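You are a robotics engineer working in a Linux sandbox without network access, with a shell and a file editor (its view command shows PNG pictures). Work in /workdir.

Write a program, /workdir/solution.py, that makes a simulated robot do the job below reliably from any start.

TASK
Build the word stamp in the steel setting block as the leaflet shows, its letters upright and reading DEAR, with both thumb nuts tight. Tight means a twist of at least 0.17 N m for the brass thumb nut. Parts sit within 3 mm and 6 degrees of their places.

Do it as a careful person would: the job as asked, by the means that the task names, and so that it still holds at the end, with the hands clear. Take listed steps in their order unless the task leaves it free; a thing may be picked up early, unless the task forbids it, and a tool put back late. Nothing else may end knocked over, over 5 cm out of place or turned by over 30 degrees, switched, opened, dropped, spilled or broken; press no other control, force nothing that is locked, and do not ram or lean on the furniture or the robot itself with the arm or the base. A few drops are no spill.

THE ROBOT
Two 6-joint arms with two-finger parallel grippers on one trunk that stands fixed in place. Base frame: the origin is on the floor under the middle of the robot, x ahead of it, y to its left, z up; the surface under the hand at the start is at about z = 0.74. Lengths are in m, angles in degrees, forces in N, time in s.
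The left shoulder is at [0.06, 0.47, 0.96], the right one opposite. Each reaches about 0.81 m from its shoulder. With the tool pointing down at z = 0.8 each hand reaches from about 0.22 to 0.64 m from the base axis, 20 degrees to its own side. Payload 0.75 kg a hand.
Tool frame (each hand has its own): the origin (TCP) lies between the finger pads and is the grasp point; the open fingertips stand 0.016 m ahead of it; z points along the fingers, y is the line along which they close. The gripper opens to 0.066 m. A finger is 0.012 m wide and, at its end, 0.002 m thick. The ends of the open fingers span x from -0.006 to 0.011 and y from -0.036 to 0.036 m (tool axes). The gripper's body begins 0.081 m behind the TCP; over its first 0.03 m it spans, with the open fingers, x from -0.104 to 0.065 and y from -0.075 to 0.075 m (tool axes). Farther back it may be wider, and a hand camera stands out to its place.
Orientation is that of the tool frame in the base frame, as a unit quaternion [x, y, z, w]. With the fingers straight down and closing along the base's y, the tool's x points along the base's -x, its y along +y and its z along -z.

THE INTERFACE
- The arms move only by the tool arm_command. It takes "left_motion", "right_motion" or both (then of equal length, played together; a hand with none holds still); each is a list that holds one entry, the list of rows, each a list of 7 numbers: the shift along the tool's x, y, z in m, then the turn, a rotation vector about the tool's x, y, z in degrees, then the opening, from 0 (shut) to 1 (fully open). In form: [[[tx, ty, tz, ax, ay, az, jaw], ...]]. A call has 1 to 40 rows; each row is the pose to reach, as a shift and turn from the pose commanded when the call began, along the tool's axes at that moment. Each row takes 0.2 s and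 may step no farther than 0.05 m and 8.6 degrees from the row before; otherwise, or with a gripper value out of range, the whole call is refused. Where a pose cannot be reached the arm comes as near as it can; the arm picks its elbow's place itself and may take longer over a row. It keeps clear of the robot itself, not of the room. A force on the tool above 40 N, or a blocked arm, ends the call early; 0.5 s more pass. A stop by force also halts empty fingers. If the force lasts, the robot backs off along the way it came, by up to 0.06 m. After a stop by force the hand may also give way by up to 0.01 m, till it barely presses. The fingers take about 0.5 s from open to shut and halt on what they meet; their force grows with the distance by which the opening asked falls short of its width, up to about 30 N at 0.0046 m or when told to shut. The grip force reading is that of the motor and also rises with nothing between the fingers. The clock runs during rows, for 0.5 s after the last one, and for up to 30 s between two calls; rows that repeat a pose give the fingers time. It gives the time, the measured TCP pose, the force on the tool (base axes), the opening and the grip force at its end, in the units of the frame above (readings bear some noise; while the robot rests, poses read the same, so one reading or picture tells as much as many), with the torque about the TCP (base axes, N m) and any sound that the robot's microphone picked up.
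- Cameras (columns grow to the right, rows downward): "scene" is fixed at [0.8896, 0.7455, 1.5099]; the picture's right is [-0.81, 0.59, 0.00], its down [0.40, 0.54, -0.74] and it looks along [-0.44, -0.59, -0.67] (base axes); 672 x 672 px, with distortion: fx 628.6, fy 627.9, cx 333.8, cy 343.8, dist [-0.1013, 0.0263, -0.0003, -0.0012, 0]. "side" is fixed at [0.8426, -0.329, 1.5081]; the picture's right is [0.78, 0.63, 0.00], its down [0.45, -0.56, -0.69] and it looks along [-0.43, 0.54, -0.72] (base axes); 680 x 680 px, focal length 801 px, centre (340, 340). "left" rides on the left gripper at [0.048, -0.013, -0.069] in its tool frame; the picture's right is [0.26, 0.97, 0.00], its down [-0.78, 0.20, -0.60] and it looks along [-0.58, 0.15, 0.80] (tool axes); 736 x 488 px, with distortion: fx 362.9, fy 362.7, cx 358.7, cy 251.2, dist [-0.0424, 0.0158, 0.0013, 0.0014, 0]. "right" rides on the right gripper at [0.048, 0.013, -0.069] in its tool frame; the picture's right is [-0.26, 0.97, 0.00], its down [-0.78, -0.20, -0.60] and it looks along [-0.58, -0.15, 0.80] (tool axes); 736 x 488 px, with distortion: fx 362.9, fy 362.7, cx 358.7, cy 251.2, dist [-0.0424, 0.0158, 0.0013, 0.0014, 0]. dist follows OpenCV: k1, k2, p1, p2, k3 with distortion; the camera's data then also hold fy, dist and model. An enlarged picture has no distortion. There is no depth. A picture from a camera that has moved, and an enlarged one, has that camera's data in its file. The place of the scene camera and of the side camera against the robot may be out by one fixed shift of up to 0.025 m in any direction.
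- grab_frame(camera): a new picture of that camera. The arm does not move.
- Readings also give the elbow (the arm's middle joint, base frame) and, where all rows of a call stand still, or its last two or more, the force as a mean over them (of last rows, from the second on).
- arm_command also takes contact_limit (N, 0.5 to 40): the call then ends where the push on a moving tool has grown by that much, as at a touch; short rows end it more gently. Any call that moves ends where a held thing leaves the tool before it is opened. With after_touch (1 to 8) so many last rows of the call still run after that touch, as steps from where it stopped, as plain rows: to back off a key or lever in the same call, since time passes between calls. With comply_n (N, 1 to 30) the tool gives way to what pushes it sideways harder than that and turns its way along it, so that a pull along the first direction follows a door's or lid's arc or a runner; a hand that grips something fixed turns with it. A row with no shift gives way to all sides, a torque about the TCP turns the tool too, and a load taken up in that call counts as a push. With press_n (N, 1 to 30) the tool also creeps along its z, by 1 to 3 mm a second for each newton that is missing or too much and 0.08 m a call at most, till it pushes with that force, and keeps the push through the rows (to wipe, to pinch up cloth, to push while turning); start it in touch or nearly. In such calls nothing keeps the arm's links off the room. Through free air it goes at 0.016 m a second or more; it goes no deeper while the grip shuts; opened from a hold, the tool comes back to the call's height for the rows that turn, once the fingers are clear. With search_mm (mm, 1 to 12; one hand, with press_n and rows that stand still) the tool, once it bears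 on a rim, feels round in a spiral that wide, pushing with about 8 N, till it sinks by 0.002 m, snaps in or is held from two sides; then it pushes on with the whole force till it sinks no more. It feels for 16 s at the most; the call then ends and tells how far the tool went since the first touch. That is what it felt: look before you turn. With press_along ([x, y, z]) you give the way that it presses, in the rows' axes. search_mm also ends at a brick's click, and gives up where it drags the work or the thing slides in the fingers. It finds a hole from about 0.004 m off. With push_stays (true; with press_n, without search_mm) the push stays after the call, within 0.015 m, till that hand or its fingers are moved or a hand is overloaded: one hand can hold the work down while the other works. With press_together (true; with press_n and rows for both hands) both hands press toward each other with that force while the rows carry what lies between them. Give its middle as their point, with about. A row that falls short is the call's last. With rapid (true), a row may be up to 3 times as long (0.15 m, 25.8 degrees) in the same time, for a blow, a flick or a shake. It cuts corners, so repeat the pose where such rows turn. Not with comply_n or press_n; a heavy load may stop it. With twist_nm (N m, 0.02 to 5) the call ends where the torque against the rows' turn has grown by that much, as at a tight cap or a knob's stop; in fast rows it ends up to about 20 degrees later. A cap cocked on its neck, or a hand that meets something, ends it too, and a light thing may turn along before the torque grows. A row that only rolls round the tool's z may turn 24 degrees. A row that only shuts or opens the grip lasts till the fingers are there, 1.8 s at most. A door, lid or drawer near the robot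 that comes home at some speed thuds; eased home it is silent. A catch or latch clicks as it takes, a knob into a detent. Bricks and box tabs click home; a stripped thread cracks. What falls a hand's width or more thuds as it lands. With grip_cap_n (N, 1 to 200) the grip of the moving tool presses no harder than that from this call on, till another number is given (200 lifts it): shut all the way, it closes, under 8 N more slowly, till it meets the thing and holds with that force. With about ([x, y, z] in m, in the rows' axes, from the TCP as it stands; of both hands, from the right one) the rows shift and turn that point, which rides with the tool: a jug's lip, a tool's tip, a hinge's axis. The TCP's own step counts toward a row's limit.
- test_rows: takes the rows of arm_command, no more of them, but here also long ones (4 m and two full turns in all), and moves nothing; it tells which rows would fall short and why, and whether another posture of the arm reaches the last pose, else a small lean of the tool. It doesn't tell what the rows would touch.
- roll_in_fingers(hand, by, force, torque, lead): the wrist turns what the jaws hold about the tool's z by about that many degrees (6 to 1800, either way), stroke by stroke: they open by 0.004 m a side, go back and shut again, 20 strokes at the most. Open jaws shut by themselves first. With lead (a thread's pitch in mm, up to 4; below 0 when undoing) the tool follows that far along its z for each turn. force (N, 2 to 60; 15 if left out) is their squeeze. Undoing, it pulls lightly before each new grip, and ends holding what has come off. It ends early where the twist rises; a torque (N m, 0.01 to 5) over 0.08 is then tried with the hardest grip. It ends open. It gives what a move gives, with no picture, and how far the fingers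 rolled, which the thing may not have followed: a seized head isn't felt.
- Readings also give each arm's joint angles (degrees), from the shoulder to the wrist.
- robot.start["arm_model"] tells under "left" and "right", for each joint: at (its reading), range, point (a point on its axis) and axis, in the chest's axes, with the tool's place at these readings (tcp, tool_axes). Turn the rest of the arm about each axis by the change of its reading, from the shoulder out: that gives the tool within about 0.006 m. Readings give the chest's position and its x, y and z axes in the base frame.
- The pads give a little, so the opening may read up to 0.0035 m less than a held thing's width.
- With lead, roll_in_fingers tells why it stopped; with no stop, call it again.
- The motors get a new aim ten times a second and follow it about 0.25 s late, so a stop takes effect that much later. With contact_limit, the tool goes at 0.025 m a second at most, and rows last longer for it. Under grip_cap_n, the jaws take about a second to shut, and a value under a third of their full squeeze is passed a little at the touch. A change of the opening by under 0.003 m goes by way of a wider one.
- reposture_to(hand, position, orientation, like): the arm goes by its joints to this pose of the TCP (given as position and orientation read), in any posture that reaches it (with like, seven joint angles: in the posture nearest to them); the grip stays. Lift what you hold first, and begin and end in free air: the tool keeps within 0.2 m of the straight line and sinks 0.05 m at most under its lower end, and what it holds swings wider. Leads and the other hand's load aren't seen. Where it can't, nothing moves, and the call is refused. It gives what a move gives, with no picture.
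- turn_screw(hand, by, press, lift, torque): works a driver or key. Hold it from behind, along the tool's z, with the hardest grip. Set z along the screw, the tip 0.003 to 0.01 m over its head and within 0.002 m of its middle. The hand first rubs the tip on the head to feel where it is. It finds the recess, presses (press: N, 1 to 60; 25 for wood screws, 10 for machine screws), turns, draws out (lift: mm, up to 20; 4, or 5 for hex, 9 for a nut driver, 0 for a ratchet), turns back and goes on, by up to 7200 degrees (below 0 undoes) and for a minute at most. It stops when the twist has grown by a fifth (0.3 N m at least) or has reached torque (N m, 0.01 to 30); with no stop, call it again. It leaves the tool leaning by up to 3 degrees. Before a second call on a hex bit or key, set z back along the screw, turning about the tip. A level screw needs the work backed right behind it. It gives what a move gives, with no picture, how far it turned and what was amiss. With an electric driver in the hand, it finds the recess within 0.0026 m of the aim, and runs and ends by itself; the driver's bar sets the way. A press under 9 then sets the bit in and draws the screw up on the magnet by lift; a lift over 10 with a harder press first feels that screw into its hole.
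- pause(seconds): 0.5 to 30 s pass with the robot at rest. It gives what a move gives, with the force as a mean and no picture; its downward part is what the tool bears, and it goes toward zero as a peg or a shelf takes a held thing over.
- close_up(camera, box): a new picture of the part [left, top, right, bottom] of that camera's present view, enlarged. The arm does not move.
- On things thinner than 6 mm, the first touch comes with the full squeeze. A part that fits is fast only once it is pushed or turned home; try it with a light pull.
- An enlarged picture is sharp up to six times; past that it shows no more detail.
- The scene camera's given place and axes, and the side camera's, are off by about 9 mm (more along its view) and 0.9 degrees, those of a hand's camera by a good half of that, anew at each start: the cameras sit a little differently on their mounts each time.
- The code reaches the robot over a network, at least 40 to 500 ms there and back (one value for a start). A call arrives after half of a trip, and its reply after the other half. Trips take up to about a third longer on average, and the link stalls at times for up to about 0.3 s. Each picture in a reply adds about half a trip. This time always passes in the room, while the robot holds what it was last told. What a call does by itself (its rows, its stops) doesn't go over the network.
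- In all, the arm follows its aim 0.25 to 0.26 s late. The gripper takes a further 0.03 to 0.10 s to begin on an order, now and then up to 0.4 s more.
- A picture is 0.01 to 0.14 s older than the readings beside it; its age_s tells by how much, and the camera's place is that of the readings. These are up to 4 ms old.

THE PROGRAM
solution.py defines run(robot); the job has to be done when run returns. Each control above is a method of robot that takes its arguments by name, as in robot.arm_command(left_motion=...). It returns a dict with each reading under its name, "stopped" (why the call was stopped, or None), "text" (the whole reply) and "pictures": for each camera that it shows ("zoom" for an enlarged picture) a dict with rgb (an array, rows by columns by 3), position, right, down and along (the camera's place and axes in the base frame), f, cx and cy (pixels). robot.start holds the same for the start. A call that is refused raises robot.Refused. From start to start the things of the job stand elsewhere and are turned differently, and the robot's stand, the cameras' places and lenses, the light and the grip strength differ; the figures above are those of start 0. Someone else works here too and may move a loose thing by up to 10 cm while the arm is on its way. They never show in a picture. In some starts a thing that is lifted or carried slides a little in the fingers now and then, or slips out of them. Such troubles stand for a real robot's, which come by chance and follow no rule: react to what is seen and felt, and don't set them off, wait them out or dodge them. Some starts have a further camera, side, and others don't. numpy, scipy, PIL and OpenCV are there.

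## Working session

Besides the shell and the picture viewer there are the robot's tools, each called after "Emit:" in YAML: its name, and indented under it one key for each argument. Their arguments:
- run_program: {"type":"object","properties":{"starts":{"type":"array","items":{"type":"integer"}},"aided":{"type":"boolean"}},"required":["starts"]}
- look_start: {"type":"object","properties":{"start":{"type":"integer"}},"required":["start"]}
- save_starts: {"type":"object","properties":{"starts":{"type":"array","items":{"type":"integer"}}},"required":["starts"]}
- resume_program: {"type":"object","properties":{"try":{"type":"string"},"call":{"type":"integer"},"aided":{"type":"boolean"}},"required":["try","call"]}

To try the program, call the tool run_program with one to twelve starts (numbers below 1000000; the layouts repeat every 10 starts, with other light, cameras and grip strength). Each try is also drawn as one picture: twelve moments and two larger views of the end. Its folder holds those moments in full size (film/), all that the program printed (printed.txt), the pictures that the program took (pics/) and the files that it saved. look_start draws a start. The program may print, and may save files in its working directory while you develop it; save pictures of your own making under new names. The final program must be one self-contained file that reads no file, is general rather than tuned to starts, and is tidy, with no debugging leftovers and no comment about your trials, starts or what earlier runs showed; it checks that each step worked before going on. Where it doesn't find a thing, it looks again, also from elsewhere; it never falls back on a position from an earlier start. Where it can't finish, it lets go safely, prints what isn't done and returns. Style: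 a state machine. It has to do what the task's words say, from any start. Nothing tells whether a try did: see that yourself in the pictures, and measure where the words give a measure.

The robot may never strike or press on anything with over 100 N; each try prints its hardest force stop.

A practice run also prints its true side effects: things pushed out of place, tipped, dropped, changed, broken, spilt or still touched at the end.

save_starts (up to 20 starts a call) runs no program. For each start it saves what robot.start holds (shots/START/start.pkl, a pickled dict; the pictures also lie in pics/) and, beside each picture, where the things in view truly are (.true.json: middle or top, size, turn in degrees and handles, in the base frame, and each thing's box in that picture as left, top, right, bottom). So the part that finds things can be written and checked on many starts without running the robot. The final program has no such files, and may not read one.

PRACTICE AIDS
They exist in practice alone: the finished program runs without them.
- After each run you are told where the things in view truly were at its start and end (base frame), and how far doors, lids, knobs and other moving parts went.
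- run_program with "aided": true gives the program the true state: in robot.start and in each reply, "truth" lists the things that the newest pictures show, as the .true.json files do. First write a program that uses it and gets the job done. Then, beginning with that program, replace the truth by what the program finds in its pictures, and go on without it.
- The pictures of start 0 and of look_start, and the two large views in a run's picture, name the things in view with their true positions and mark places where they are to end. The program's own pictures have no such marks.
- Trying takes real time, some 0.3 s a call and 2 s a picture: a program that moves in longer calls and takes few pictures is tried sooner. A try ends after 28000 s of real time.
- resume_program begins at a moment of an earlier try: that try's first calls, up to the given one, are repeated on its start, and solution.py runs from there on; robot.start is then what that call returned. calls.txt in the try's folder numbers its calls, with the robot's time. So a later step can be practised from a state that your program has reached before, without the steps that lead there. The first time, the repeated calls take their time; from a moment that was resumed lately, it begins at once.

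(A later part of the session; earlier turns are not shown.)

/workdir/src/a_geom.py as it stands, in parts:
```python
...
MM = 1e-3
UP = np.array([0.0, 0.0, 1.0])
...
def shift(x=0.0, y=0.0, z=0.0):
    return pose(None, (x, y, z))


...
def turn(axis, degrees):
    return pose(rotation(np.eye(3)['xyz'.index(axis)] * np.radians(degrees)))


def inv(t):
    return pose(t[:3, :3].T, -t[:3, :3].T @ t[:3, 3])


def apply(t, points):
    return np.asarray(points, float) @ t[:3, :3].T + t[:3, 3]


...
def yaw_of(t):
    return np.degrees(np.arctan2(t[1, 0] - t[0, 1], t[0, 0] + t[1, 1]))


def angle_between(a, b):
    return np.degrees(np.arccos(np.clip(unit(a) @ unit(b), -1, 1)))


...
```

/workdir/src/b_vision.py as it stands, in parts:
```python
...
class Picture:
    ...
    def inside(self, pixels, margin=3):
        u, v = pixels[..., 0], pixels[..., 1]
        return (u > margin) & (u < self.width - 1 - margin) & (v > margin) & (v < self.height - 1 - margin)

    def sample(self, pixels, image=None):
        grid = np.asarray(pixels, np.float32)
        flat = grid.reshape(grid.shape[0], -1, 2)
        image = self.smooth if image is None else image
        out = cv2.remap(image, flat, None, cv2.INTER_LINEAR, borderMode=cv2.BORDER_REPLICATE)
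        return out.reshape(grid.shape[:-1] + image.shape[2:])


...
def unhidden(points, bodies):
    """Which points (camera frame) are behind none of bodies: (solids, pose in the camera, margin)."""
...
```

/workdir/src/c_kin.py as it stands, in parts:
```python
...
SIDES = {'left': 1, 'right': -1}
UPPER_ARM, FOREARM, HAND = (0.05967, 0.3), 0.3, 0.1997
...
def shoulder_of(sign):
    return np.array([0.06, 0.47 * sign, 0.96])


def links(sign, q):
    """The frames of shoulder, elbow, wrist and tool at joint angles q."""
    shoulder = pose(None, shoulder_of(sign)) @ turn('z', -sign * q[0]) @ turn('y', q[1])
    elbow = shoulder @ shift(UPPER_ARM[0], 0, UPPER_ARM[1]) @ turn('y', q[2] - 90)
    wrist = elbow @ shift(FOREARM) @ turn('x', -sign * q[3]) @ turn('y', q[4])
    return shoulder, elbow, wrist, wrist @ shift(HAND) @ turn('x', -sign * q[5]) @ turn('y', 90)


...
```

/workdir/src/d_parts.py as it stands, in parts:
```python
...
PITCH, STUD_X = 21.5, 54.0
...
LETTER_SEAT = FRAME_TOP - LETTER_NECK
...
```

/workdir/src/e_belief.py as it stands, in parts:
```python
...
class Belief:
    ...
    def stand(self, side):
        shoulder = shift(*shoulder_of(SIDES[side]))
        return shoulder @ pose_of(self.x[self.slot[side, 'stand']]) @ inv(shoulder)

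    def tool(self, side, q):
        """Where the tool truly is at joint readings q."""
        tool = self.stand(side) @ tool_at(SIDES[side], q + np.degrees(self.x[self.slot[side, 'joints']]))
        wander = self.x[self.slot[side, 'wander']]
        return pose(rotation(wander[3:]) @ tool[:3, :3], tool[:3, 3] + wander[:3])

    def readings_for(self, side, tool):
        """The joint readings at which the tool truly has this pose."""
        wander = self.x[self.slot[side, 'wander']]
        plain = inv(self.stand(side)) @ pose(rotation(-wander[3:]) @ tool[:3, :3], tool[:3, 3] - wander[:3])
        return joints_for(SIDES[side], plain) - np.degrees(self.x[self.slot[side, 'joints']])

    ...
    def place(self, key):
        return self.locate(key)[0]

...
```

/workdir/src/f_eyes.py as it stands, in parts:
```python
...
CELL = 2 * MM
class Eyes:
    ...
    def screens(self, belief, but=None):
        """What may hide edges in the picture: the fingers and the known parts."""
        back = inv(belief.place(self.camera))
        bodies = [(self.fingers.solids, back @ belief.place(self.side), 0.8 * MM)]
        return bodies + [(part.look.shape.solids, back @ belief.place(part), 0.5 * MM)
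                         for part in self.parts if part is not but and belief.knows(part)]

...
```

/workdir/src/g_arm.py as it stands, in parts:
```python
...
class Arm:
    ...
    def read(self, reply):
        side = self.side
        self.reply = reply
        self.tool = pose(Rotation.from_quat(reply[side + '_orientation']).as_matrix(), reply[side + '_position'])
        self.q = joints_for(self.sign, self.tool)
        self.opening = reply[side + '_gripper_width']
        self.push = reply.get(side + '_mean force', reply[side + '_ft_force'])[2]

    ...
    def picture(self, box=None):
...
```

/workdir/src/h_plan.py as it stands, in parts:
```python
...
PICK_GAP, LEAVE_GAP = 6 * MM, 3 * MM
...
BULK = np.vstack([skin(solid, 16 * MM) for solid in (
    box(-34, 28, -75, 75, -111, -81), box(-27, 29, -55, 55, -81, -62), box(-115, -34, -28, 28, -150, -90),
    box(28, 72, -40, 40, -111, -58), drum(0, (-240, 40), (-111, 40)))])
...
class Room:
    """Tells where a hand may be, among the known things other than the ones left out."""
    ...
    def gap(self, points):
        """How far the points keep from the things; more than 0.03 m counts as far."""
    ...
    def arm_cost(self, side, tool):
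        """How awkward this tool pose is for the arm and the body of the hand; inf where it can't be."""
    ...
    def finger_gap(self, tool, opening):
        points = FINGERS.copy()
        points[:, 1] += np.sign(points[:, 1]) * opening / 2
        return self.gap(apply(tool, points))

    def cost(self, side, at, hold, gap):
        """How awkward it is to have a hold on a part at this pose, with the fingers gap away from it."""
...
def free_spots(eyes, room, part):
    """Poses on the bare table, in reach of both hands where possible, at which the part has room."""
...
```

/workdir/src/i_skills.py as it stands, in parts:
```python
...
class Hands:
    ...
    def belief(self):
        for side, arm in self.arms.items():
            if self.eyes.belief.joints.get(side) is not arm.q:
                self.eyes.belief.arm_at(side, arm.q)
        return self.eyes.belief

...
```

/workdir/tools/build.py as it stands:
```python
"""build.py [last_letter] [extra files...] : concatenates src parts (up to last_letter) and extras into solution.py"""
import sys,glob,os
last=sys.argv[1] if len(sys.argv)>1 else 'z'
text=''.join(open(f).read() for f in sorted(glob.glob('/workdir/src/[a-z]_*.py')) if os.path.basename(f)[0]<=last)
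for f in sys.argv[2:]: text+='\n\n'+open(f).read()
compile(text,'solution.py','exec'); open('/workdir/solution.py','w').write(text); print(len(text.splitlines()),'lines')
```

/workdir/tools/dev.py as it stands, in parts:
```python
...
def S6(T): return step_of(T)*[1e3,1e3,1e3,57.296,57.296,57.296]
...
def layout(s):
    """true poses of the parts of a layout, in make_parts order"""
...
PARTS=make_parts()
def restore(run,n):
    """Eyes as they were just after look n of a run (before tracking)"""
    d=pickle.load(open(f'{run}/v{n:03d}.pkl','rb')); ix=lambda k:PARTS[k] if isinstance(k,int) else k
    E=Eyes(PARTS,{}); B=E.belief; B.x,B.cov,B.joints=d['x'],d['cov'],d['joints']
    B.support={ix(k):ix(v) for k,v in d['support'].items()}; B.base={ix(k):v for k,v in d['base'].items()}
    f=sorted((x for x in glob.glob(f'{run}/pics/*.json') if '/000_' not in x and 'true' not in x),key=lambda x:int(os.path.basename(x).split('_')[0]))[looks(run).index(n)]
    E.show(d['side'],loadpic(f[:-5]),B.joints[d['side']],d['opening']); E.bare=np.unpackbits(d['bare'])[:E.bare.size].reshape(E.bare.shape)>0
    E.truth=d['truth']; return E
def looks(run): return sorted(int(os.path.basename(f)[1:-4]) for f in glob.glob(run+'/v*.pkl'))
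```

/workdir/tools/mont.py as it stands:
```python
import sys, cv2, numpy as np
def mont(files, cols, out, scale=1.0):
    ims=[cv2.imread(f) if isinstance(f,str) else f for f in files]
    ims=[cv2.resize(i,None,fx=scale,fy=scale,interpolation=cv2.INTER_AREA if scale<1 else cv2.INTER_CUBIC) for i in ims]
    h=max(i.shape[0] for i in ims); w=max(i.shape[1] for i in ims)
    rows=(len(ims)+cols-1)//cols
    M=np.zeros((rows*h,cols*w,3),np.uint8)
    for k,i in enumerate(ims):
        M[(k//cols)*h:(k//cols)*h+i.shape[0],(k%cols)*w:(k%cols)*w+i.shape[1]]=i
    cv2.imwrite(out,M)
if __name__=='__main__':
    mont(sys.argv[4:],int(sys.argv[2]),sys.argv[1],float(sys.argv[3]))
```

View /workdir/runs/019_start49/film.png

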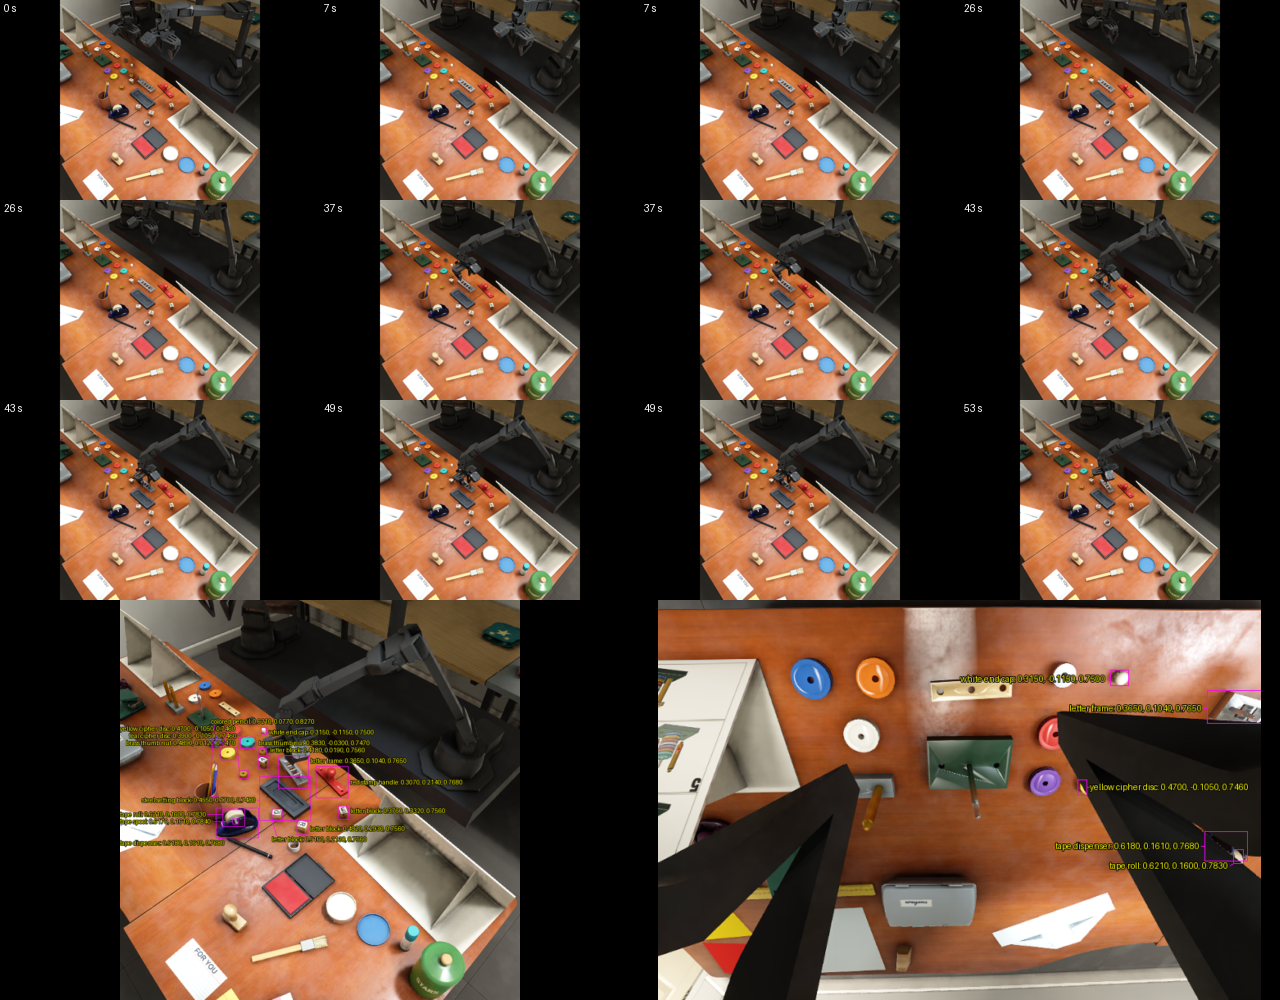

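```bash
cd /workdir; cat runs/019_start49/calls.txt | cut -c1-250; cat runs/019_start49/printed.txt | cut -c1-400; ls runs; ls runs/019_start49/film
```

```text
1 1.0 s reposture_to
2 2.5 s reposture_to
3 3.9 s reposture_to
4 6.7 s reposture_to
5 10.1 s arm_command
6 10.3 s grab_frame
7 25.9 s arm_command
8 26.1 s grab_frame
9 36.4 s arm_command
10 36.6 s grab_frame
11 39.8 s arm_command
12 40.0 s grab_frame
13 42.8 s arm_command
14 44.3 s arm_command
15 45.9 s arm_command
16 47.4 s arm_command
17 48.9 s arm_command
18 52.6 s arm_command
insert: the left arm was stopped: stopped in row 12 (left hand): the held thing left the tool; the commanded pose is now the measured one
002_start16
003_start1
004_start11
005_start11
005_start21
006_start6
007_start12
007_start2
007_start22
008_start12
009_start13
010_start20
010_start23
010_start24
010_start25
010_start27
010_start28
010_start29
011_start24
011_start29
012_start24
012_start29
013_start34
013_start39
014_start49
015_start49
016_start48
016_start49
016_start59
016_start69
017_start49
018_start34
018_start49
019_start49
00_0s.png
01_7s.png
02_7s.png
03_26s.png
04_26s.png
05_37s.png
06_37s.png
07_43s.png
08_43s.png
09_49s.png
10_49s.png
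11_53s.png
```

```bash
cd /workdir; python tools/build.py z tools/devlog.py
```

```text
1695 lines
```

Emit:
run_program:
  starts: [30,39]

```text
start 30: the program ran to its end; ended at 86 s after 43 calls; force stops 0; side effects: none; picture: runs/020_start30/film.png
truly, at the start (base frame, m): steel setting block middle [0.481, 0.105, 0.748], turned -102.0 degrees; letter frame middle [0.368, 0.099, 0.765], turned 87.0 degrees; letter block middle [0.478, 0.227, 0.756], turned -171.0 degrees; letter block middle [0.331, -0.166, 0.756], turned -86.0 degrees; letter block middle [0.314, 0.216, 0.756], turned 6.0 degrees; letter block middle [0.297, -0.02, 0.756], turned -150.0 degrees; red stamp handle middle [0.493, -0.062, 0.768], turned 17.0 degrees; brass thumb nut middle [0.442, -0.136, 0.747], turned -88.0 degrees; brass thumb nut middle [0.289, 0.085, 0.747], turned -176.0 degrees; teal cipher disc middle [0.39, -0.205, 0.746], turned 12.0 degrees; white end cap middle [0.315, -0.215, 0.75], turned 90.0 degrees; yellow cipher disc middle [0.47, -0.205, 0.746], turned 137.0 degrees; pencil middle [0.621, -0.04, 0.827], turned 91.0 degrees; colored pencil middle [0.621, -0.031, 0.826], turned 90.0 degrees; colored pencil middle [0.621, -0.023, 0.827], turned 89.0 degrees; red cipher disc middle [0.39, -0.285, 0.746], turned -176.0 degrees
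truly, at the end (base frame, m): steel setting block middle [0.481, 0.105, 0.748], turned -102.0 degrees; letter frame middle [0.48, 0.106, 0.775], turned 78.0 degrees; letter block middle [0.478, 0.227, 0.756], turned -171.0 degrees; letter block middle [0.331, -0.166, 0.756], turned -86.0 degrees; letter block middle [0.314, 0.216, 0.756], turned 6.0 degrees; letter block middle [0.297, -0.02, 0.756], turned -150.0 degrees; red stamp handle middle [0.493, -0.062, 0.768], turned 17.0 degrees; brass thumb nut middle [0.442, -0.136, 0.747], turned -88.0 degrees; brass thumb nut middle [0.289, 0.085, 0.747], turned -176.0 degrees; tape spool middle [0.617, 0.061, 0.784], turned 160.0 degrees; tape roll middle [0.621, 0.06, 0.783], turned 160.0 degrees; used-up tape core middle [0.545, 0.22, 0.749], turned 90.0 degrees; tape dispenser middle [0.618, 0.061, 0.768], turned 160.0 degrees; black pen middle [0.632, 0.146, 0.745], turned 22.0 degrees; pen cap middle [0.654, 0.091, 0.745], turned 22.0 degrees; colored pencil middle [0.621, -0.023, 0.827], turned 89.0 degrees
choose: there is no way to move the letter D

start 39: the program ran to its end; ended at 28 s after 8 calls; force stops 0; side effects: none; picture: runs/020_start39/film.png
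truly, at the start (base frame, m): steel setting block middle [0.455, 0.17, 0.748], turned -90.0 degrees; letter frame middle [0.369, 0.102, 0.765], turned -89.0 degrees; letter block middle [0.516, 0.213, 0.756], turned -138.0 degrees; letter block middle [0.376, 0.332, 0.756], turned 151.0 degrees; letter block middle [0.418, 0.019, 0.756], turned -170.0 degrees; letter block middle [0.492, 0.293, 0.756], turned 28.0 degrees; red stamp handle middle [0.307, 0.214, 0.768], turned -98.0 degrees; brass thumb nut middle [0.383, -0.03, 0.747], turned 19.0 degrees; brass thumb nut middle [0.489, 0.012, 0.747], turned -103.0 degrees; teal cipher disc middle [0.39, -0.105, 0.746], turned 12.0 degrees; white end cap middle [0.315, -0.115, 0.75], turned 90.0 degrees; yellow cipher disc middle [0.47, -0.105, 0.746], turned 137.0 degrees; red cipher disc middle [0.39, -0.185, 0.746], turned -176.0 degrees; steel knurled nut middle [0.312, -0.19, 0.747], turned 90.0 degrees; purple cipher disc middle [0.47, -0.185, 0.746], turned -82.0 degrees; pencil middle [0.621, 0.06, 0.827], turned 91.0 degrees
truly, at the end (base frame, m): steel setting block middle [0.455, 0.17, 0.748], turned -90.0 degrees; letter frame middle [0.369, 0.102, 0.765], turned -89.0 degrees; letter block middle [0.516, 0.213, 0.756], turned -138.0 degrees; letter block middle [0.376, 0.332, 0.756], turned 151.0 degrees; letter block middle [0.418, 0.019, 0.756], turned -170.0 degrees; letter block middle [0.492, 0.293, 0.756], turned 28.0 degrees; red stamp handle middle [0.307, 0.214, 0.768], turned -98.0 degrees; brass thumb nut middle [0.383, -0.03, 0.747], turned 19.0 degrees; brass thumb nut middle [0.489, 0.012, 0.747], turned -103.0 degrees; white end cap middle [0.315, -0.115, 0.75], turned 90.0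 degrees; teal cipher disc middle [0.39, -0.105, 0.746], turned 12.0 degrees; maple bridge middle [0.33, -0.305, 0.745], turned -87.0 degrees; brass post middle [0.472, -0.441, 0.799], turned 90.0 degrees; steel knurled nut middle [0.312, -0.19, 0.747], turned 90.0 degrees; green iron foot middle [0.435, -0.305, 0.81], turned -90.0 degrees; white cipher disc middle [0.39, -0.455, 0.746], turned -129.0 degrees
choose: there is no way to move the frame
```

```bash
cd /workdir; cat runs/020_start30/log.txt | cut -c1-170; echo; cat runs/020_start39/log.txt | cut -c1-170
```

```text
   #1 t1 l repo xyz [ 348.6  230.6 1067.1] F [-0.3  1.1 -1.4] w 66.0 g 0 
   #2 t2 r repo xyz [ 344.5  -68.4 1073.6] F [-4.6 -6.4 -4.7] w 66.0 g 0 
   #3 t4 l repo xyz [ 270.5  359.4 1103.1] F [ 2.9 -1.8  1.9] w 66.0 g 0 
   #4 t6 r repo xyz [ 279.9 -339.6 1072.8] F [2.7 2.1 1.8] w 66.0 g 0 
== SURVEY  cpu 1
   #5 t9 l arm_ xyz [ 280.8  190.6 1040.8] F [-2.07  2.66 -1.6 ] w 66.0 g 0 
     gauge True
  look v006 left 
     find leaflet True 0.98/0.56 table [391.39 481.57   0.    -0.01  -0.   -88.59]
     find setting block True 0.87/0.87 table [485.8  120.23   0.    -0.01  -0.01  78.99]
     find frame True 0.88/0.95 table [370.48 111.42  -0.    -0.01  -0.02  87.5 ]
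     find handle False
     find letter D True 0.88/0.74 table [ 479.77  241.31    0.      0.      0.01 -168.16]
     find letter E False
     find letter A True 0.94/0.77 table [315.27 226.68   0.    -0.     0.     6.89]
     find letter R True 0.93/0.83 table [ 302.69   -8.87    0.     -0.      0.   -150.66]
     find first nut True 0.94/0.64 table [292.98  95.26   0.     0.    -0.    -0.  ]
     find second nut False
   #7 t25 l arm_ xyz [ 263.9   44.3 1018.9] F [-2.61  4.58 -1.39] w 66.0 g 0 
  look v008 left 
     find handle True 0.91/0.78 table [500.41 -51.44   0.     0.    -0.02  17.23]
     find letter E True 0.87/0.96 table [ 339.65 -157.47   -0.     -0.     -0.01  -83.89]
     find second nut False
   #9 t31 l arm_ xyz [283.6 -51.  980.2] F [-2.11  4.48 -0.87] w 66.0 g 0 
  look v010 left 
     find second nut True 0.83/0.64 table [ 445.47 -129.59    0.      0.     -0.     -0.  ]
== CHOOSE  cpu 19
  move frame left hold [-0.   0.  22.5  0.   0. ] -> setting block [0.  0.  9.5 0.  0.  0. ]
== PICK frame cpu 20
   #11 t39 l arm_ xyz [369.5 100.2 819.7] F [ 0.42 -0.4   0.75] w 66.0 g 0 
  look v012 left 
     sight frame ok 0.93/0.84 paint moved [-0.05  0.08  0.25 -0.36 -0.05  0.05]
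      -> frame on table [371.14 104.62   0.02  -0.06  -0.08  87.06] chi 3
   #13 t42 l arm_ xyz [364.7  99.1 784.7] F [ 0.2  -0.11  1.7 ] w 50.2 g 0 
  look v014 left 
     sight frame ok 0.82/0.85 paint moved [-0.03  0.11 -0.21  0.25 -0.21 -0.01]
      -> frame on table [371.19 104.51   0.04  -0.02  -0.09  87.09] chi 4
   #15 t45 l arm_ xyz [367.6  99.2 769.2] F [-1.67  1.61  1.17] w 50.2 g 0 
      off left [-0.99  1.68 -5.9 ] [0.24 0.27 0.5 ]
      trim [-0.12 -0.12  0.57]
   #16 t46 l arm_ xyz [370.   98.1 769.1] F [-1.3  0.7  1.1] w 50.2 g 0 
      off left [-3.36  2.79 -5.78] [0.65 0.66 0.19]
      trim [0.26 0.59 0.04]
   #17 t48 l arm_ xyz [368.5  98.8 769. ] F [-0.7  0.9  1.1] w 50.2 g 0 
      off left [-1.86  2.08 -5.66] [ 0.56  0.26 -0.14]
      centred [-0.41  0.37]
      off left [-1.86  2.08 -5.66] [ 0.56  0.26 -0.14]
   #18 t49 l arm_ xyz [368.2  99.1 768.2] F [-0.87  0.5   1.48] w 50.2 g 0 
      off left [-1.57  1.75 -4.86] [ 0.31  0.02 -0.14]
   #19 t50 l arm_ xyz [367.7  99.7 766.6] F [ 0.31 -0.39  1.55] w 50.2 g 0 
      off left [-1.08  1.16 -3.27] [ 0.15  0.03 -0.14]
   #20 t52 l arm_ xyz [366.  101.9 762.8] F [-2.65  2.85  0.89] w 50.2 g 0 
      off left [ 0.61 -1.08  0.54] [-0.43 -0.53 -0.14]
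   #21 t53 l arm_ xyz [366.1 101.8 762.8] F [-1.36  2.04  2.94] w 37.7 g 33 
== INSERT frame cpu 23
   #22 t56 l arm_ xyz [417.9  91.2 802.8] F [-3.93  4.11 -0.72] w 37.7 g 33 
  look v023 left 
     sight frame ok 0.77/0.81 paint moved [-2.19 -0.    0.13  0.13  0.22  0.01]
      -> frame on left [   3.17    0.01   21.9    -0.02 -179.38    0.2 ] chi 7
     sight setting block ok 0.57/0.38 paint moved [-0.38 -0.13  0.05  0.07 -0.11  0.05]
      -> setting block on table [483.74 111.16  -0.04   0.06   0.01  78.72] chi 3
   #24 t60 l arm_ xyz [479.5 109.5 802. ] F [-5.3   4.57 -0.59] w 37.7 g 33 
   #25 t61 l arm_ xyz [479.1 110.2 784.3] F [ 0.51 -0.18  0.08] w 37.7 g 33 
  look v026 left 
     sight frame ok 0.79/0.81 paint moved [-0.04 -0.    0.08 -0.02  0.05 -0.03]
      -> frame on left [   3.19    0.01   21.86    0.01 -179.34    0.16] chi 0
      off frame [ 1.88 -2.82 -6.11] [0.09 0.19 0.21]
      trim [ 0.28 -1.41  0.08]
   #27 t63 l arm_ xyz [485.  106.7 780.9] F [-3.1  3.6 -1.4] w 37.7 g 33 
      off frame [-4.91  2.69 -2.66] [0.98 1.5  0.34]
      trim [0.31 1.2  0.25]
   #28 t65 l arm_ xyz [482.  108.4 780.4] F [-0.6  0.3 -1.4] w 37.7 g 33 
      off frame [-1.53  0.71 -2.14] [0.38 0.42 0.07]
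      trim [0.12 0.22 0.02]
   #29 t66 l arm_ xyz [479.9 109.9 780.3] F [-3.6  3.2 -0.2] w 37.7 g 33 
      off frame [ 0.7  -1.01 -2.04] [-0.15 -0.01 -0.11]
      trim [ 0.09 -0.5  -0.16]
   #30 t67 l arm_ xyz [481.2 108.8 780.8] F [-4.1  3.7 -1.4] w 37.7 g 33 
      off frame [-0.7   0.24 -2.54] [ 0.21  0.29 -0.26]
      centred [ 0.   -0.36]
      off frame [-0.7   0.24 -9.04] [ 0.21  0.29 -0.26]
   #31 t69 l arm_ xyz [480.6 109.  779.9] F [ 0.62 -0.47 -0.22] w 37.7 g 33 
      off frame [-0.11  0.05 -8.13] [ 0.21  0.29 -0.26]
   #32 t70 l arm_ xyz [480.5 109.1 778.6] F [-0.86  1.1   0.04] w 37.7 g 33 
      off frame [-0.   -0.05 -6.83] [ 0.21  0.28 -0.25]
   #33 t72 l arm_ xyz [480.4 109.1 778.1] F [-0.16  0.28  0.19] w 37.7 g 33 
      off frame [ 0.1  -0.05 -6.33] [ 0.21  0.28 -0.25]
   #34 t73 l arm_ xyz [480.2 109.1 777.3] F [-4.32  3.83  1.65] w 37.7 g 33 
      off frame [ 0.39 -0.11 -5.52] [ 0.11  0.05 -0.26]
   #35 t74 l arm_ xyz [480.2 109.1 777.2] F [0.43 0.01 3.45] w 37.7 g 33 
      off frame [ 0.39 -0.11 -5.42] [ 0.11  0.05 -0.26]
   #36 t76 l arm_ xyz [480.8 108.6 776.7] F [-2.11  1.88  3.95] w 37.7 g 33 
      off frame [-0.23  0.42 -4.92] [ 0.2   0.12 -0.25]
   #37 t77 l arm_ xyz [480.6 108.3 774.7] F [-1.02  0.71  2.08] w 37.7 g 33 
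      off frame [-0.    0.68 -2.91] [ 0.11  0.05 -0.09]
   #38 t78 l arm_ xyz [480.7 108.2 774.6] F [-1.47  1.37  5.52] w 37.7 g 33 
      off frame [-0.1   0.78 -2.81] [ 0.11  0.05 -0.09]
   #39 t80 l arm_ xyz [480.9 107.9 773.5] F [-1.02  1.02 10.05] w 37.7 g 33 
      off frame [-0.34  1.05 -1.71] [ 0.03  0.14 -0.09]
   #40 t82 l arm_ xyz [481.2 107.9 773.8] F [ 0.08 -0.38  0.12] w 43.8 g 0 
   #41 t84 l arm_ xyz [481.9 106.7 820.1] F [ 1.04 -1.38 -2.96] w 43.8 g 0 
   #42 t86 l arm_ xyz [482.5 106.6 821.4] F [ 2.52 -2.04 -2.65] w 65.8 g 0 
== VERIFY frame cpu 27
  look v043 left 
     sight setting block ok 0.93/0.31 paint moved [ 1.06  0.26  0.27  0.05 -0.02  0.08]
      -> setting block on table [483.68 111.88  -0.04   0.05   0.03  78.87] chi 3
     sight frame ok 0.76/0.83 paint moved [ 1.29  0.58  0.64 -0.81  0.03 -0.1 ]
      -> frame on setting block [ 0.2   0.03 10.1  -0.78  0.   -0.01] chi 4
== CHOOSE frame cpu 27
!! TROUBLE there is no way to move the letter D

   #1 t1 l repo xyz [ 342.4  237.7 1071. ] F [ 2.6 -1.6  0.6] w 65.9 g 0 
   #2 t3 r repo xyz [ 342.6  -31.5 1065.3] F [-2.2 -3.6 -1.9] w 66.1 g 0 
   #3 t4 l repo xyz [ 270.9  358.7 1103.7] F [ 2.7 -2.   2.3] w 65.9 g 0 
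   #4 t7 r repo xyz [ 279.7 -339.4 1073. ] F [2.5 2.  2.4] w 66.1 g 0 
== SURVEY  cpu 1
   #5 t11 l arm_ xyz [ 278.8  190.9 1040.9] F [-2.27  3.47 -1.38] w 65.9 g 0 
     gauge True
  look v006 left 
     find leaflet True 0.98/0.51 table [354.11 584.66   0.    -0.    -0.01 -92.94]
     find setting block True 0.87/1.00 table [447.13 177.56  -0.    -0.    -0.01  91.02]
     find frame True 0.51/0.60 table [444.74 169.71   0.    -0.    -0.    90.82]
     find handle True 0.81/0.75 table [299.41 219.04   0.     0.03   0.01  83.46]
     find letter D True 0.85/0.71 table [ 508.96  222.35    0.      0.      0.   -136.16]
     find letter E True 0.83/0.89 table [365.38 338.58   0.    -0.    -0.   150.29]
     find letter A False
     find letter R True 0.90/0.76 table [482.76 301.92   0.    -0.    -0.    30.69]
     find first nut False
     find second nut False
   #7 t27 l arm_ xyz [ 277.3   42.7 1019.2] F [-2.75  5.73 -2.6 ] w 65.9 g 0 
  look v008 left 
     sight letter E NO 0.84/0.90 nopaint moved [ 0.6  -0.14  0.43 -0.07  0.02  1.54]
     find letter A True 0.89/0.96 table [ 408.79   20.4     0.      0.     -0.   -168.95]
     find first nut True 0.89/0.64 table [373.95 -28.05   0.     0.    -0.    -0.  ]
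     find second nut True 0.78/0.64 table [479.82  13.5    0.    -0.    -0.    -0.  ]
== CHOOSE  cpu 17
!! TROUBLE there is no way to move the frame
```

```bash
cd /workdir; cat > exp/t_plan.py <<'E'
exec(open('/workdir/tools/dev.py').read())
run=sys.argv[1]; n=int(sys.argv[2]); i=int(sys.argv[3])
E=restore(run,n); B=E.belief; part=PARTS[i]
room=Room(B,PARTS,[part]); frame=PARTS[1]
reading=turn('z',180*(B.place(frame)[1,0]>0))
seat=reading@shift((i-3-1.5)*PITCH*MM,0,LETTER_SEAT*MM)
print(S6(B.place(frame)@seat), S6(B.place(part)))
for side in SIDES:
  for h in part.holds:
    if not h.final: continue
    at=B.place(frame)@seat; tool=at@h.tool
    far=np.linalg.norm(apply(tool,(0,0,-HAND))-apply(B.stand(side),shoulder_of(SIDES[side])))
    print(side,'%4.0f %3.0f'%(yaw_of(h.tool@turn('y',180)),angle_between(h.tool[:3,2],-UP)),'far %.3f'%far,'arm %.2f'%room.arm_cost(side,tool),'fg %.1f'%(1e3*room.finger_gap(shift(z=2.5*MM)@tool,h.width+2*LEAVE_GAP)),'pick %.2f'%room.cost(side,B.place(part),h,PICK_GAP), B.readings_for(side,tool).round(0))
E
python exp/t_plan.py runs/020_start30 43 3
```

```text
[ 490.44  141.97  746.41   -0.04    0.04 -101.17] [ 480.48  233.81  740.19    0.      0.01 -167.39]
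left    0   0 far 0.542 arm 0.00 fg 5.0 pick inf [ 37.  50.  65.   2.  65. -63.]
left    0  10 far 0.527 arm 0.13 fg 3.5 pick inf [ 34.  47.  71.  13.  58. -72.]
left    0  10 far 0.559 arm 0.12 fg 4.9 pick inf [ 41.  54.  57.  -7.  73. -57.]
left    0  20 far 0.514 arm 0.91 fg 2.2 pick inf [ 30.  46.  76.  26.  54. -84.]
left    0  20 far 0.577 arm 0.50 fg 5.0 pick inf [ 44.  60.  47. -15.  84. -54.]
left    0  30 far 0.504 arm inf fg 1.1 pick inf [ 26.  46.  79.  39.  52. -96.]
left    0  30 far 0.596 arm inf fg 5.2 pick inf [ 46.  69.  33. -22.  96. -53.]
left    0  40 far 0.498 arm inf fg 0.3 pick inf [  23.   47.   82.   53.   54. -109.]
left    0  40 far 0.614 arm inf fg 5.5 pick inf [ 49.  81.  12. -31. 110. -57.]
left  180   0 far 0.542 arm 0.38 fg 5.0 pick inf [ 37.  50.  65.   2.  65. 117.]
left  180  10 far 0.559 arm 0.12 fg 3.5 pick inf [ 41.  54.  57.  -7.  73. 123.]
left  180  10 far 0.527 arm 0.59 fg 4.9 pick inf [ 34.  47.  71.  13.  58. 108.]
left  180  20 far 0.577 arm 0.82 fg 2.2 pick inf [ 44.  60.  47. -15.  84. 126.]
left  180  20 far 0.514 arm 1.05 fg 5.0 pick inf [30. 46. 76. 26. 54. 96.]
left  180  30 far 0.596 arm inf fg 1.1 pick inf [ 46.  69.  33. -22.  96. 127.]
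left  180  30 far 0.504 arm inf fg 5.2 pick inf [26. 46. 79. 39. 52. 84.]
left  180  40 far 0.614 arm inf fg 0.3 pick inf [ 49.  81.  12. -31. 110. 123.]
left  180  40 far 0.498 arm inf fg 5.5 pick inf [23. 47. 82. 53. 54. 71.]
right    0   0 far 0.749 arm inf fg 5.0 pick inf [ 55.  77.  11.   0.  92. 156.]
right    0  10 far 0.782 arm inf fg 3.5 pick inf [ 56.  77.  11.  -4. 101. 157.]
right    0  10 far 0.715 arm inf fg 4.9 pick inf [ 54.  77.  11.   4.  82. 155.]
right    0  20 far 0.815 arm inf fg 2.2 pick inf [ 57.  78.  11.  -8. 109. 157.]
right    0  20 far 0.683 arm inf fg 5.0 pick inf [ 52.  78.  11.   9.  73. 152.]
right    0  30 far 0.846 arm inf fg 1.1 pick inf [ 58.  79.  11. -12. 117. 156.]
right    0  30 far 0.653 arm inf fg 5.2 pick inf [ 51.  79.  11.  15.  63. 149.]
right    0  40 far 0.875 arm inf fg 0.3 pick inf [ 58.  81.  11. -16. 125. 155.]
right    0  40 far 0.627 arm inf fg 5.5 pick inf [ 50.  81.  11.  23.  53. 143.]
right  180   0 far 0.749 arm inf fg 5.0 pick inf [ 55.  77.  11.   0.  92. -24.]
right  180  10 far 0.715 arm inf fg 3.5 pick inf [ 54.  77.  11.   4.  82. -25.]
right  180  10 far 0.782 arm inf fg 4.9 pick inf [ 56.  77.  11.  -4. 101. -23.]
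right  180  20 far 0.683 arm inf fg 2.2 pick inf [ 52.  78.  11.   9.  73. -28.]
right  180  20 far 0.815 arm inf fg 5.0 pick inf [ 57.  78.  11.  -8. 109. -23.]
right  180  30 far 0.653 arm inf fg 1.1 pick inf [ 51.  79.  11.  15.  63. -31.]
right  180  30 far 0.846 arm inf fg 5.2 pick inf [ 58.  79.  11. -12. 117. -24.]
right  180  40 far 0.627 arm inf fg 0.3 pick inf [ 50.  81.  11.  23.  53. -37.]
right  180  40 far 0.875 arm inf fg 5.5 pick inf [ 58.  81.  11. -16. 125. -25.]
```

```bash
cd /workdir; python tools/mont.py view/m.png 2 0.85 runs/020_start30/v014.jpg runs/020_start30/v023.jpg runs/020_start30/v026.jpg runs/020_start30/v043.jpg
```

```text
(no output)
```

View /workdir/view/m.png

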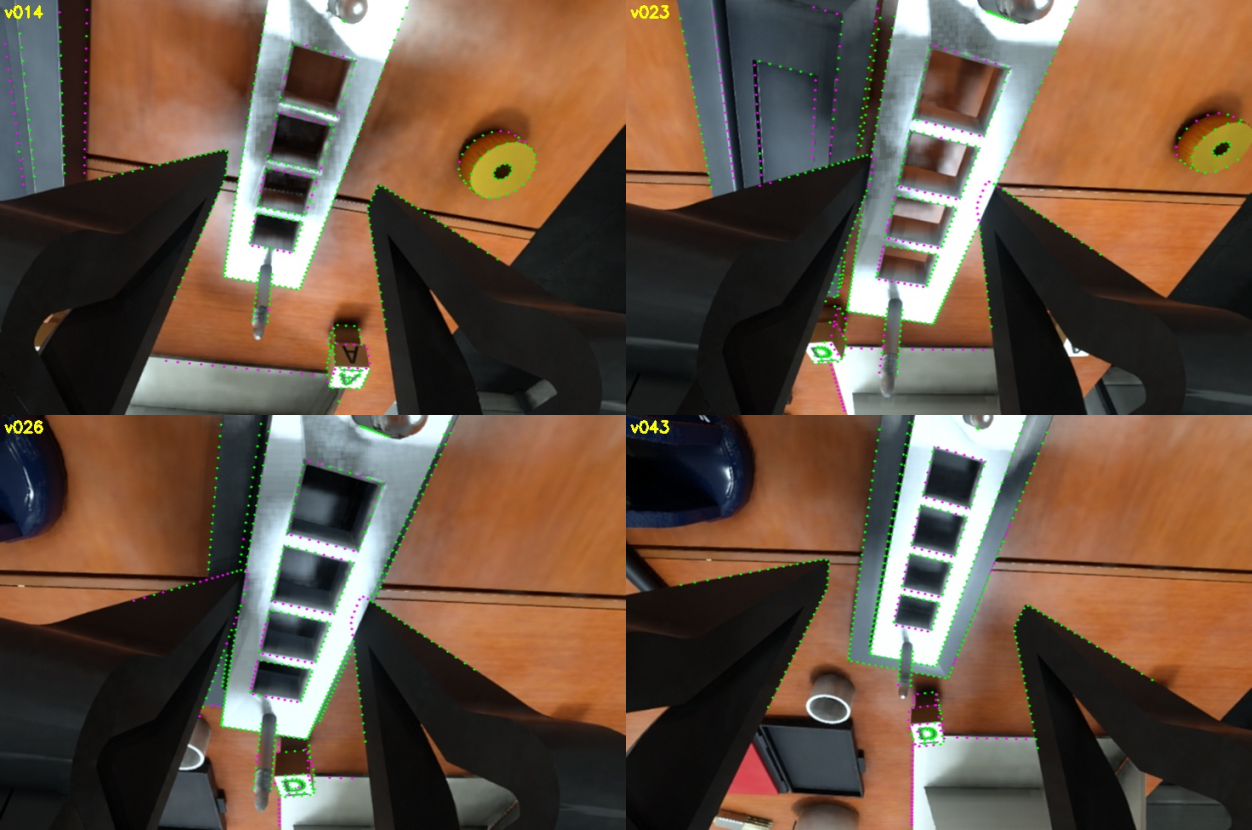

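```bash
cd /workdir; cat > exp/t_plan2.py <<'E'
exec(open('/workdir/tools/dev.py').read())
run=sys.argv[1]; n=int(sys.argv[2]); i=int(sys.argv[3])
E=restore(run,n); B=E.belief; part=PARTS[i]
room=Room(B,PARTS,[part])
print(S6(B.place(PARTS[9])), S6(layout(int(run.split('start')[1]))[9]))
for side in ['left']:
  for h in part.holds:
    at=B.place(part); tool=at@h.tool
    far=np.linalg.norm(apply(tool,(0,0,-HAND))-apply(B.stand(side),shoulder_of(SIDES[side])))
    q=B.readings_for(side,tool); _,elbow,wrist,_=links(SIDES[side],q); bulk=apply(tool,BULK)
    print(side,'%4.0f %3.0f'%(yaw_of(h.tool@turn('y',180)),angle_between(h.tool[:3,2],-UP)),'far %.3f'%far,'arm %.2f'%room.arm_cost(side,tool),'bulk %.1f fore %.1f low %.0f'%(room.gap(bulk)*1e3,1e3*room.gap(np.linspace(elbow[:3, 3], wrist[:3, 3], 12) - 0.04 * UP),(bulk[:,2].min()-.74)*1e3),'fg %.1f'%(1e3*room.finger_gap(shift(z=2.5*MM)@tool,h.width+2*PICK_GAP)), q.round(0))
print(len(list(free_spots(E,room,part))), E.bare.mean())
cv2.imwrite('view/bare.png',cv2.resize(E.bare.astype(np.uint8)*255,None,fx=2,fy=2,interpolation=cv2.INTER_NEAREST).T[::-1,::-1])
E
python exp/t_plan2.py runs/020_start30 43 3
```

```text
[391.43 474.25 740.13  -0.1   -0.03 -89.38] [390. 479. 740.   0.   0. -90.]
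left    0   0 far 0.483 arm inf bulk -29.3 fore 8.7 low 94 fg -6.2 [  29.   40.   86.    2.   53. -138.]
left    0  10 far 0.511 arm inf bulk -28.2 fore -2.4 low 80 fg -7.1 [  27.   45.   77.    9.   66. -143.]
left    0  10 far 0.456 arm inf bulk -30.3 fore 21.6 low 92 fg -7.3 [  32.   36.   94.   -8.   42. -127.]
left    0  20 far 0.538 arm inf bulk -11.5 fore -6.4 low 65 fg -7.4 [  24.   51.   67.   14.   78. -147.]
left    0  20 far 0.432 arm inf bulk -30.7 fore 59.3 low 80 fg -6.6 [  36.   34.  101.  -25.   34. -110.]
left    0  30 far 0.566 arm inf bulk 2.5 fore -15.2 low 48 fg -4.4 [  22.   59.   54.   19.   92. -148.]
left    0  30 far 0.410 arm inf bulk -31.2 fore 76.9 low 55 fg -6.0 [ 39.  33. 107. -48.  30. -86.]
left    0  40 far 0.591 arm inf bulk 10.2 fore -22.1 low 31 fg -0.0 [  21.   69.   37.   24.  107. -146.]
left    0  40 far 0.394 arm inf bulk -27.9 fore 109.7 low 28 fg -3.6 [ 43.  34. 111. -73.  32. -59.]
left   90   0 far 0.483 arm inf bulk -28.0 fore 8.7 low 94 fg 13.2 [ 29.  40.  86.   2.  53. -48.]
left   90  10 far 0.459 arm inf bulk -44.2 fore -9.9 low 80 fg 1.8 [ 26.  37.  94.  13.  44. -59.]
left   90  10 far 0.508 arm inf bulk -17.2 fore 27.5 low 92 fg 16.8 [ 32.  44.  78.  -6.  64. -41.]
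left   90  20 far 0.438 arm inf bulk -53.5 fore -18.4 low 65 fg -9.1 [ 22.  35. 100.  30.  37. -75.]
left   90  20 far 0.534 arm inf bulk -5.4 fore 55.4 low 80 fg 23.9 [ 35.  50.  69. -12.  76. -37.]
left   90  30 far 0.420 arm inf bulk -61.2 fore -26.7 low 48 fg -18.4 [ 19.  35. 104.  50.  34. -97.]
left   90  30 far 0.559 arm 1.56 bulk 10.6 fore 81.9 low 55 fg 23.9 [ 37.  57.  57. -17.  89. -35.]
left   90  40 far 0.406 arm inf bulk -69.9 fore -34.8 low 31 fg -25.8 [  15.   36.  108.   71.   37. -119.]
left   90  40 far 0.583 arm inf bulk 4.6 fore 79.5 low 28 fg 20.6 [ 39.  66.  43. -22. 102. -36.]
left  180   0 far 0.483 arm inf bulk -30.0 fore 8.7 low 94 fg -7.5 [29. 40. 86.  2. 53. 42.]
left  180  10 far 0.456 arm inf bulk -31.1 fore 21.6 low 80 fg -6.9 [32. 36. 94. -8. 42. 53.]
left  180  10 far 0.511 arm inf bulk -22.7 fore -2.4 low 92 fg -6.8 [27. 45. 77.  9. 66. 37.]
left  180  20 far 0.432 arm inf bulk -29.3 fore 59.3 low 65 fg -6.8 [ 36.  34. 101. -25.  34.  70.]
left  180  20 far 0.538 arm inf bulk -12.2 fore -6.4 low 80 fg -7.0 [24. 51. 67. 14. 78. 33.]
left  180  30 far 0.410 arm inf bulk -30.7 fore 76.9 low 48 fg -5.6 [ 39.  33. 107. -48.  30.  94.]
left  180  30 far 0.566 arm inf bulk -0.6 fore -15.2 low 55 fg -6.0 [22. 59. 54. 19. 92. 32.]
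left  180  40 far 0.394 arm inf bulk -28.8 fore 109.7 low 31 fg -3.3 [ 43.  34. 111. -73.  32. 121.]
left  180  40 far 0.591 arm inf bulk 0.6 fore -22.1 low 28 fg -1.3 [ 21.  69.  37.  24. 107.  34.]
left  -90   0 far 0.483 arm inf bulk -45.9 fore 8.7 low 94 fg 14.0 [ 29.  40.  86.   2.  53. 132.]
left  -90  10 far 0.508 arm inf bulk -39.1 fore 27.5 low 80 fg 18.1 [ 32.  44.  78.  -6.  64. 139.]
left  -90  10 far 0.459 arm inf bulk -52.6 fore -9.9 low 92 fg 3.7 [ 26.  37.  94.  13.  44. 121.]
left  -90  20 far 0.534 arm inf bulk -28.3 fore 55.4 low 65 fg 24.9 [ 35.  50.  69. -12.  76. 143.]
left  -90  20 far 0.438 arm inf bulk -58.8 fore -18.4 low 80 fg -7.2 [ 22.  35. 100.  30.  37. 105.]
left  -90  30 far 0.559 arm inf bulk -4.3 fore 81.9 low 48 fg 22.9 [ 37.  57.  57. -17.  89. 145.]
left  -90  30 far 0.420 arm inf bulk -63.7 fore -26.7 low 55 fg -16.7 [ 19.  35. 104.  50.  34.  83.]
left  -90  40 far 0.583 arm inf bulk 2.7 fore 79.5 low 31 fg 19.8 [ 39.  66.  43. -22. 102. 144.]
left  -90  40 far 0.406 arm inf bulk -69.2 fore -34.8 low 28 fg -24.3 [ 15.  36. 108.  71.  37.  61.]
0 0.4991812865497076
```

View /workdir/view/bare.png

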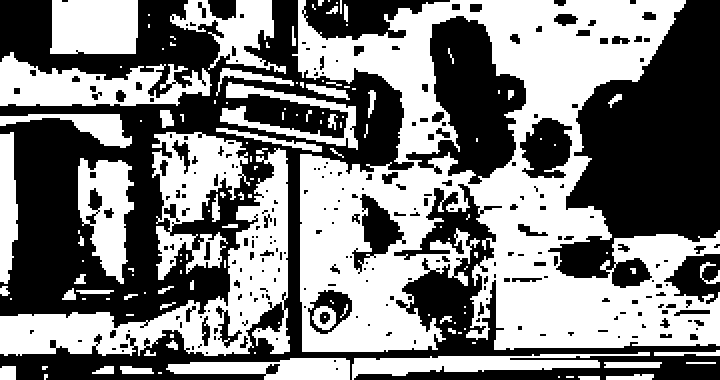

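```bash
cd /workdir; python tools/mont.py view/m.png 2 0.85 runs/020_start30/v006.jpg runs/020_start30/v008.jpg runs/020_start30/v010.jpg runs/020_start39/v006.jpg
```

```text
(no output)
```

View /workdir/view/m.png

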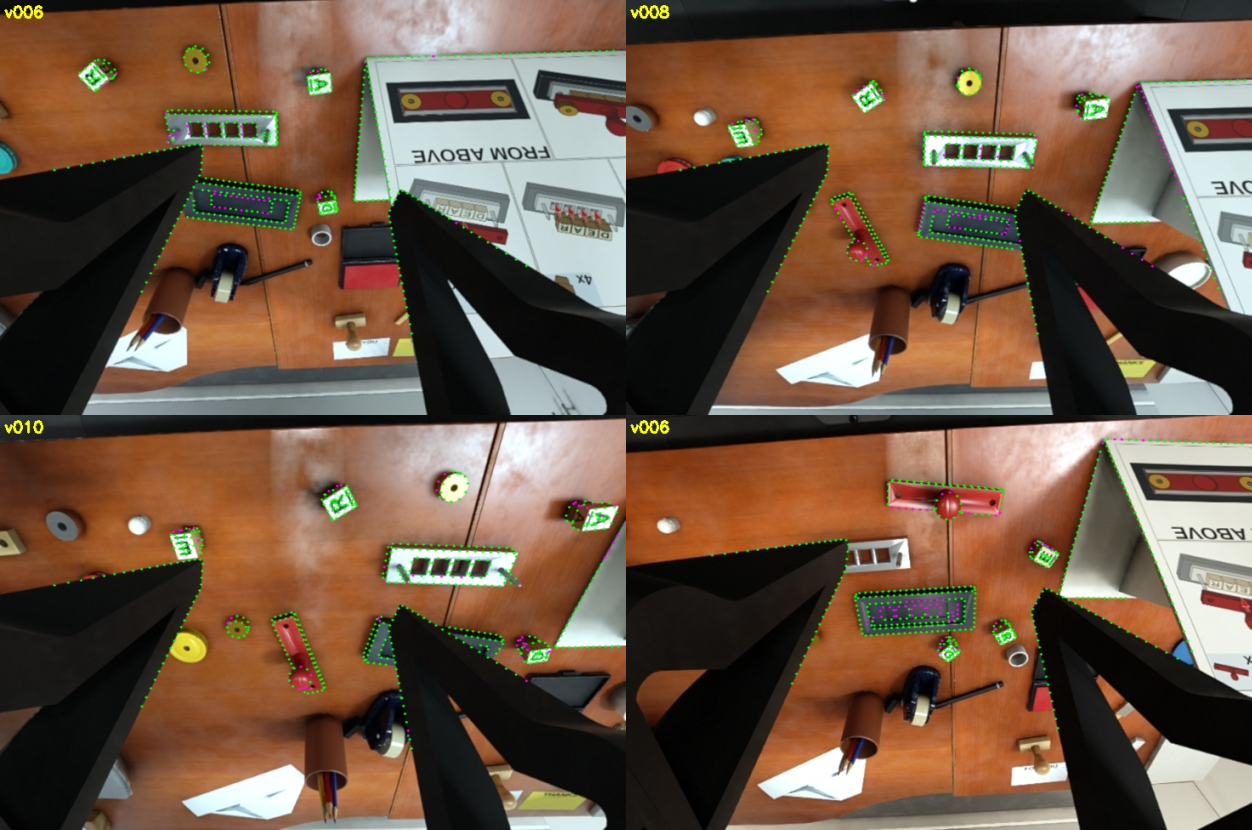

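```bash
cd /workdir; cat > exp/t_bare.py <<'E'
exec(open('/workdir/tools/dev.py').read())
out=[]
for run,ns in (('runs/020_start30',(6,8,12,43)),('runs/020_start39',(6,8)),('runs/018_start34',(6,8))):
  for n in ns:
    if n not in looks(run): continue
    E=restore(run,n); self=E
    points = apply(inv(self.belief.place(self.camera)), self.cells)
    pixels = self.picture.pixels(points)
    seen = self.picture.inside(pixels, 6) & (points[..., 2] > 0.5 * np.linalg.norm(points, axis=2))
    fingers = [(solids, place, 3 * MM) for solids, place, _ in self.screens(self.belief)[:1]]
    seen[seen] = unhidden(points[seen], fingers)
    shrink=CELL*self.picture.f[0]/np.median(np.linalg.norm(points[seen],axis=1))
    flat=self.picture.sample(pixels,cv2.GaussianBlur(self.picture.rgb,(0,0),0.6*shrink))
    k=np.ones((3,3),np.uint8)
    contrast=(cv2.morphologyEx(flat,cv2.MORPH_GRADIENT,k)).max(axis=2)/(25+cv2.dilate(flat,k).max(axis=2))
    im=np.dstack([contrast>.10,contrast>.14,contrast>.2]).astype(np.uint8)*255; im[~seen]=60
    out.append(np.vstack([np.ascontiguousarray(flat[:,:,::-1].astype(np.uint8).transpose(1,0,2)[::-1,::-1]),np.ascontiguousarray(im.transpose(1,0,2)[::-1,::-1])]))
mont(out,4,'view/m.png',1.0)
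E
python exp/t_bare.py
```

```text
(no output)
```

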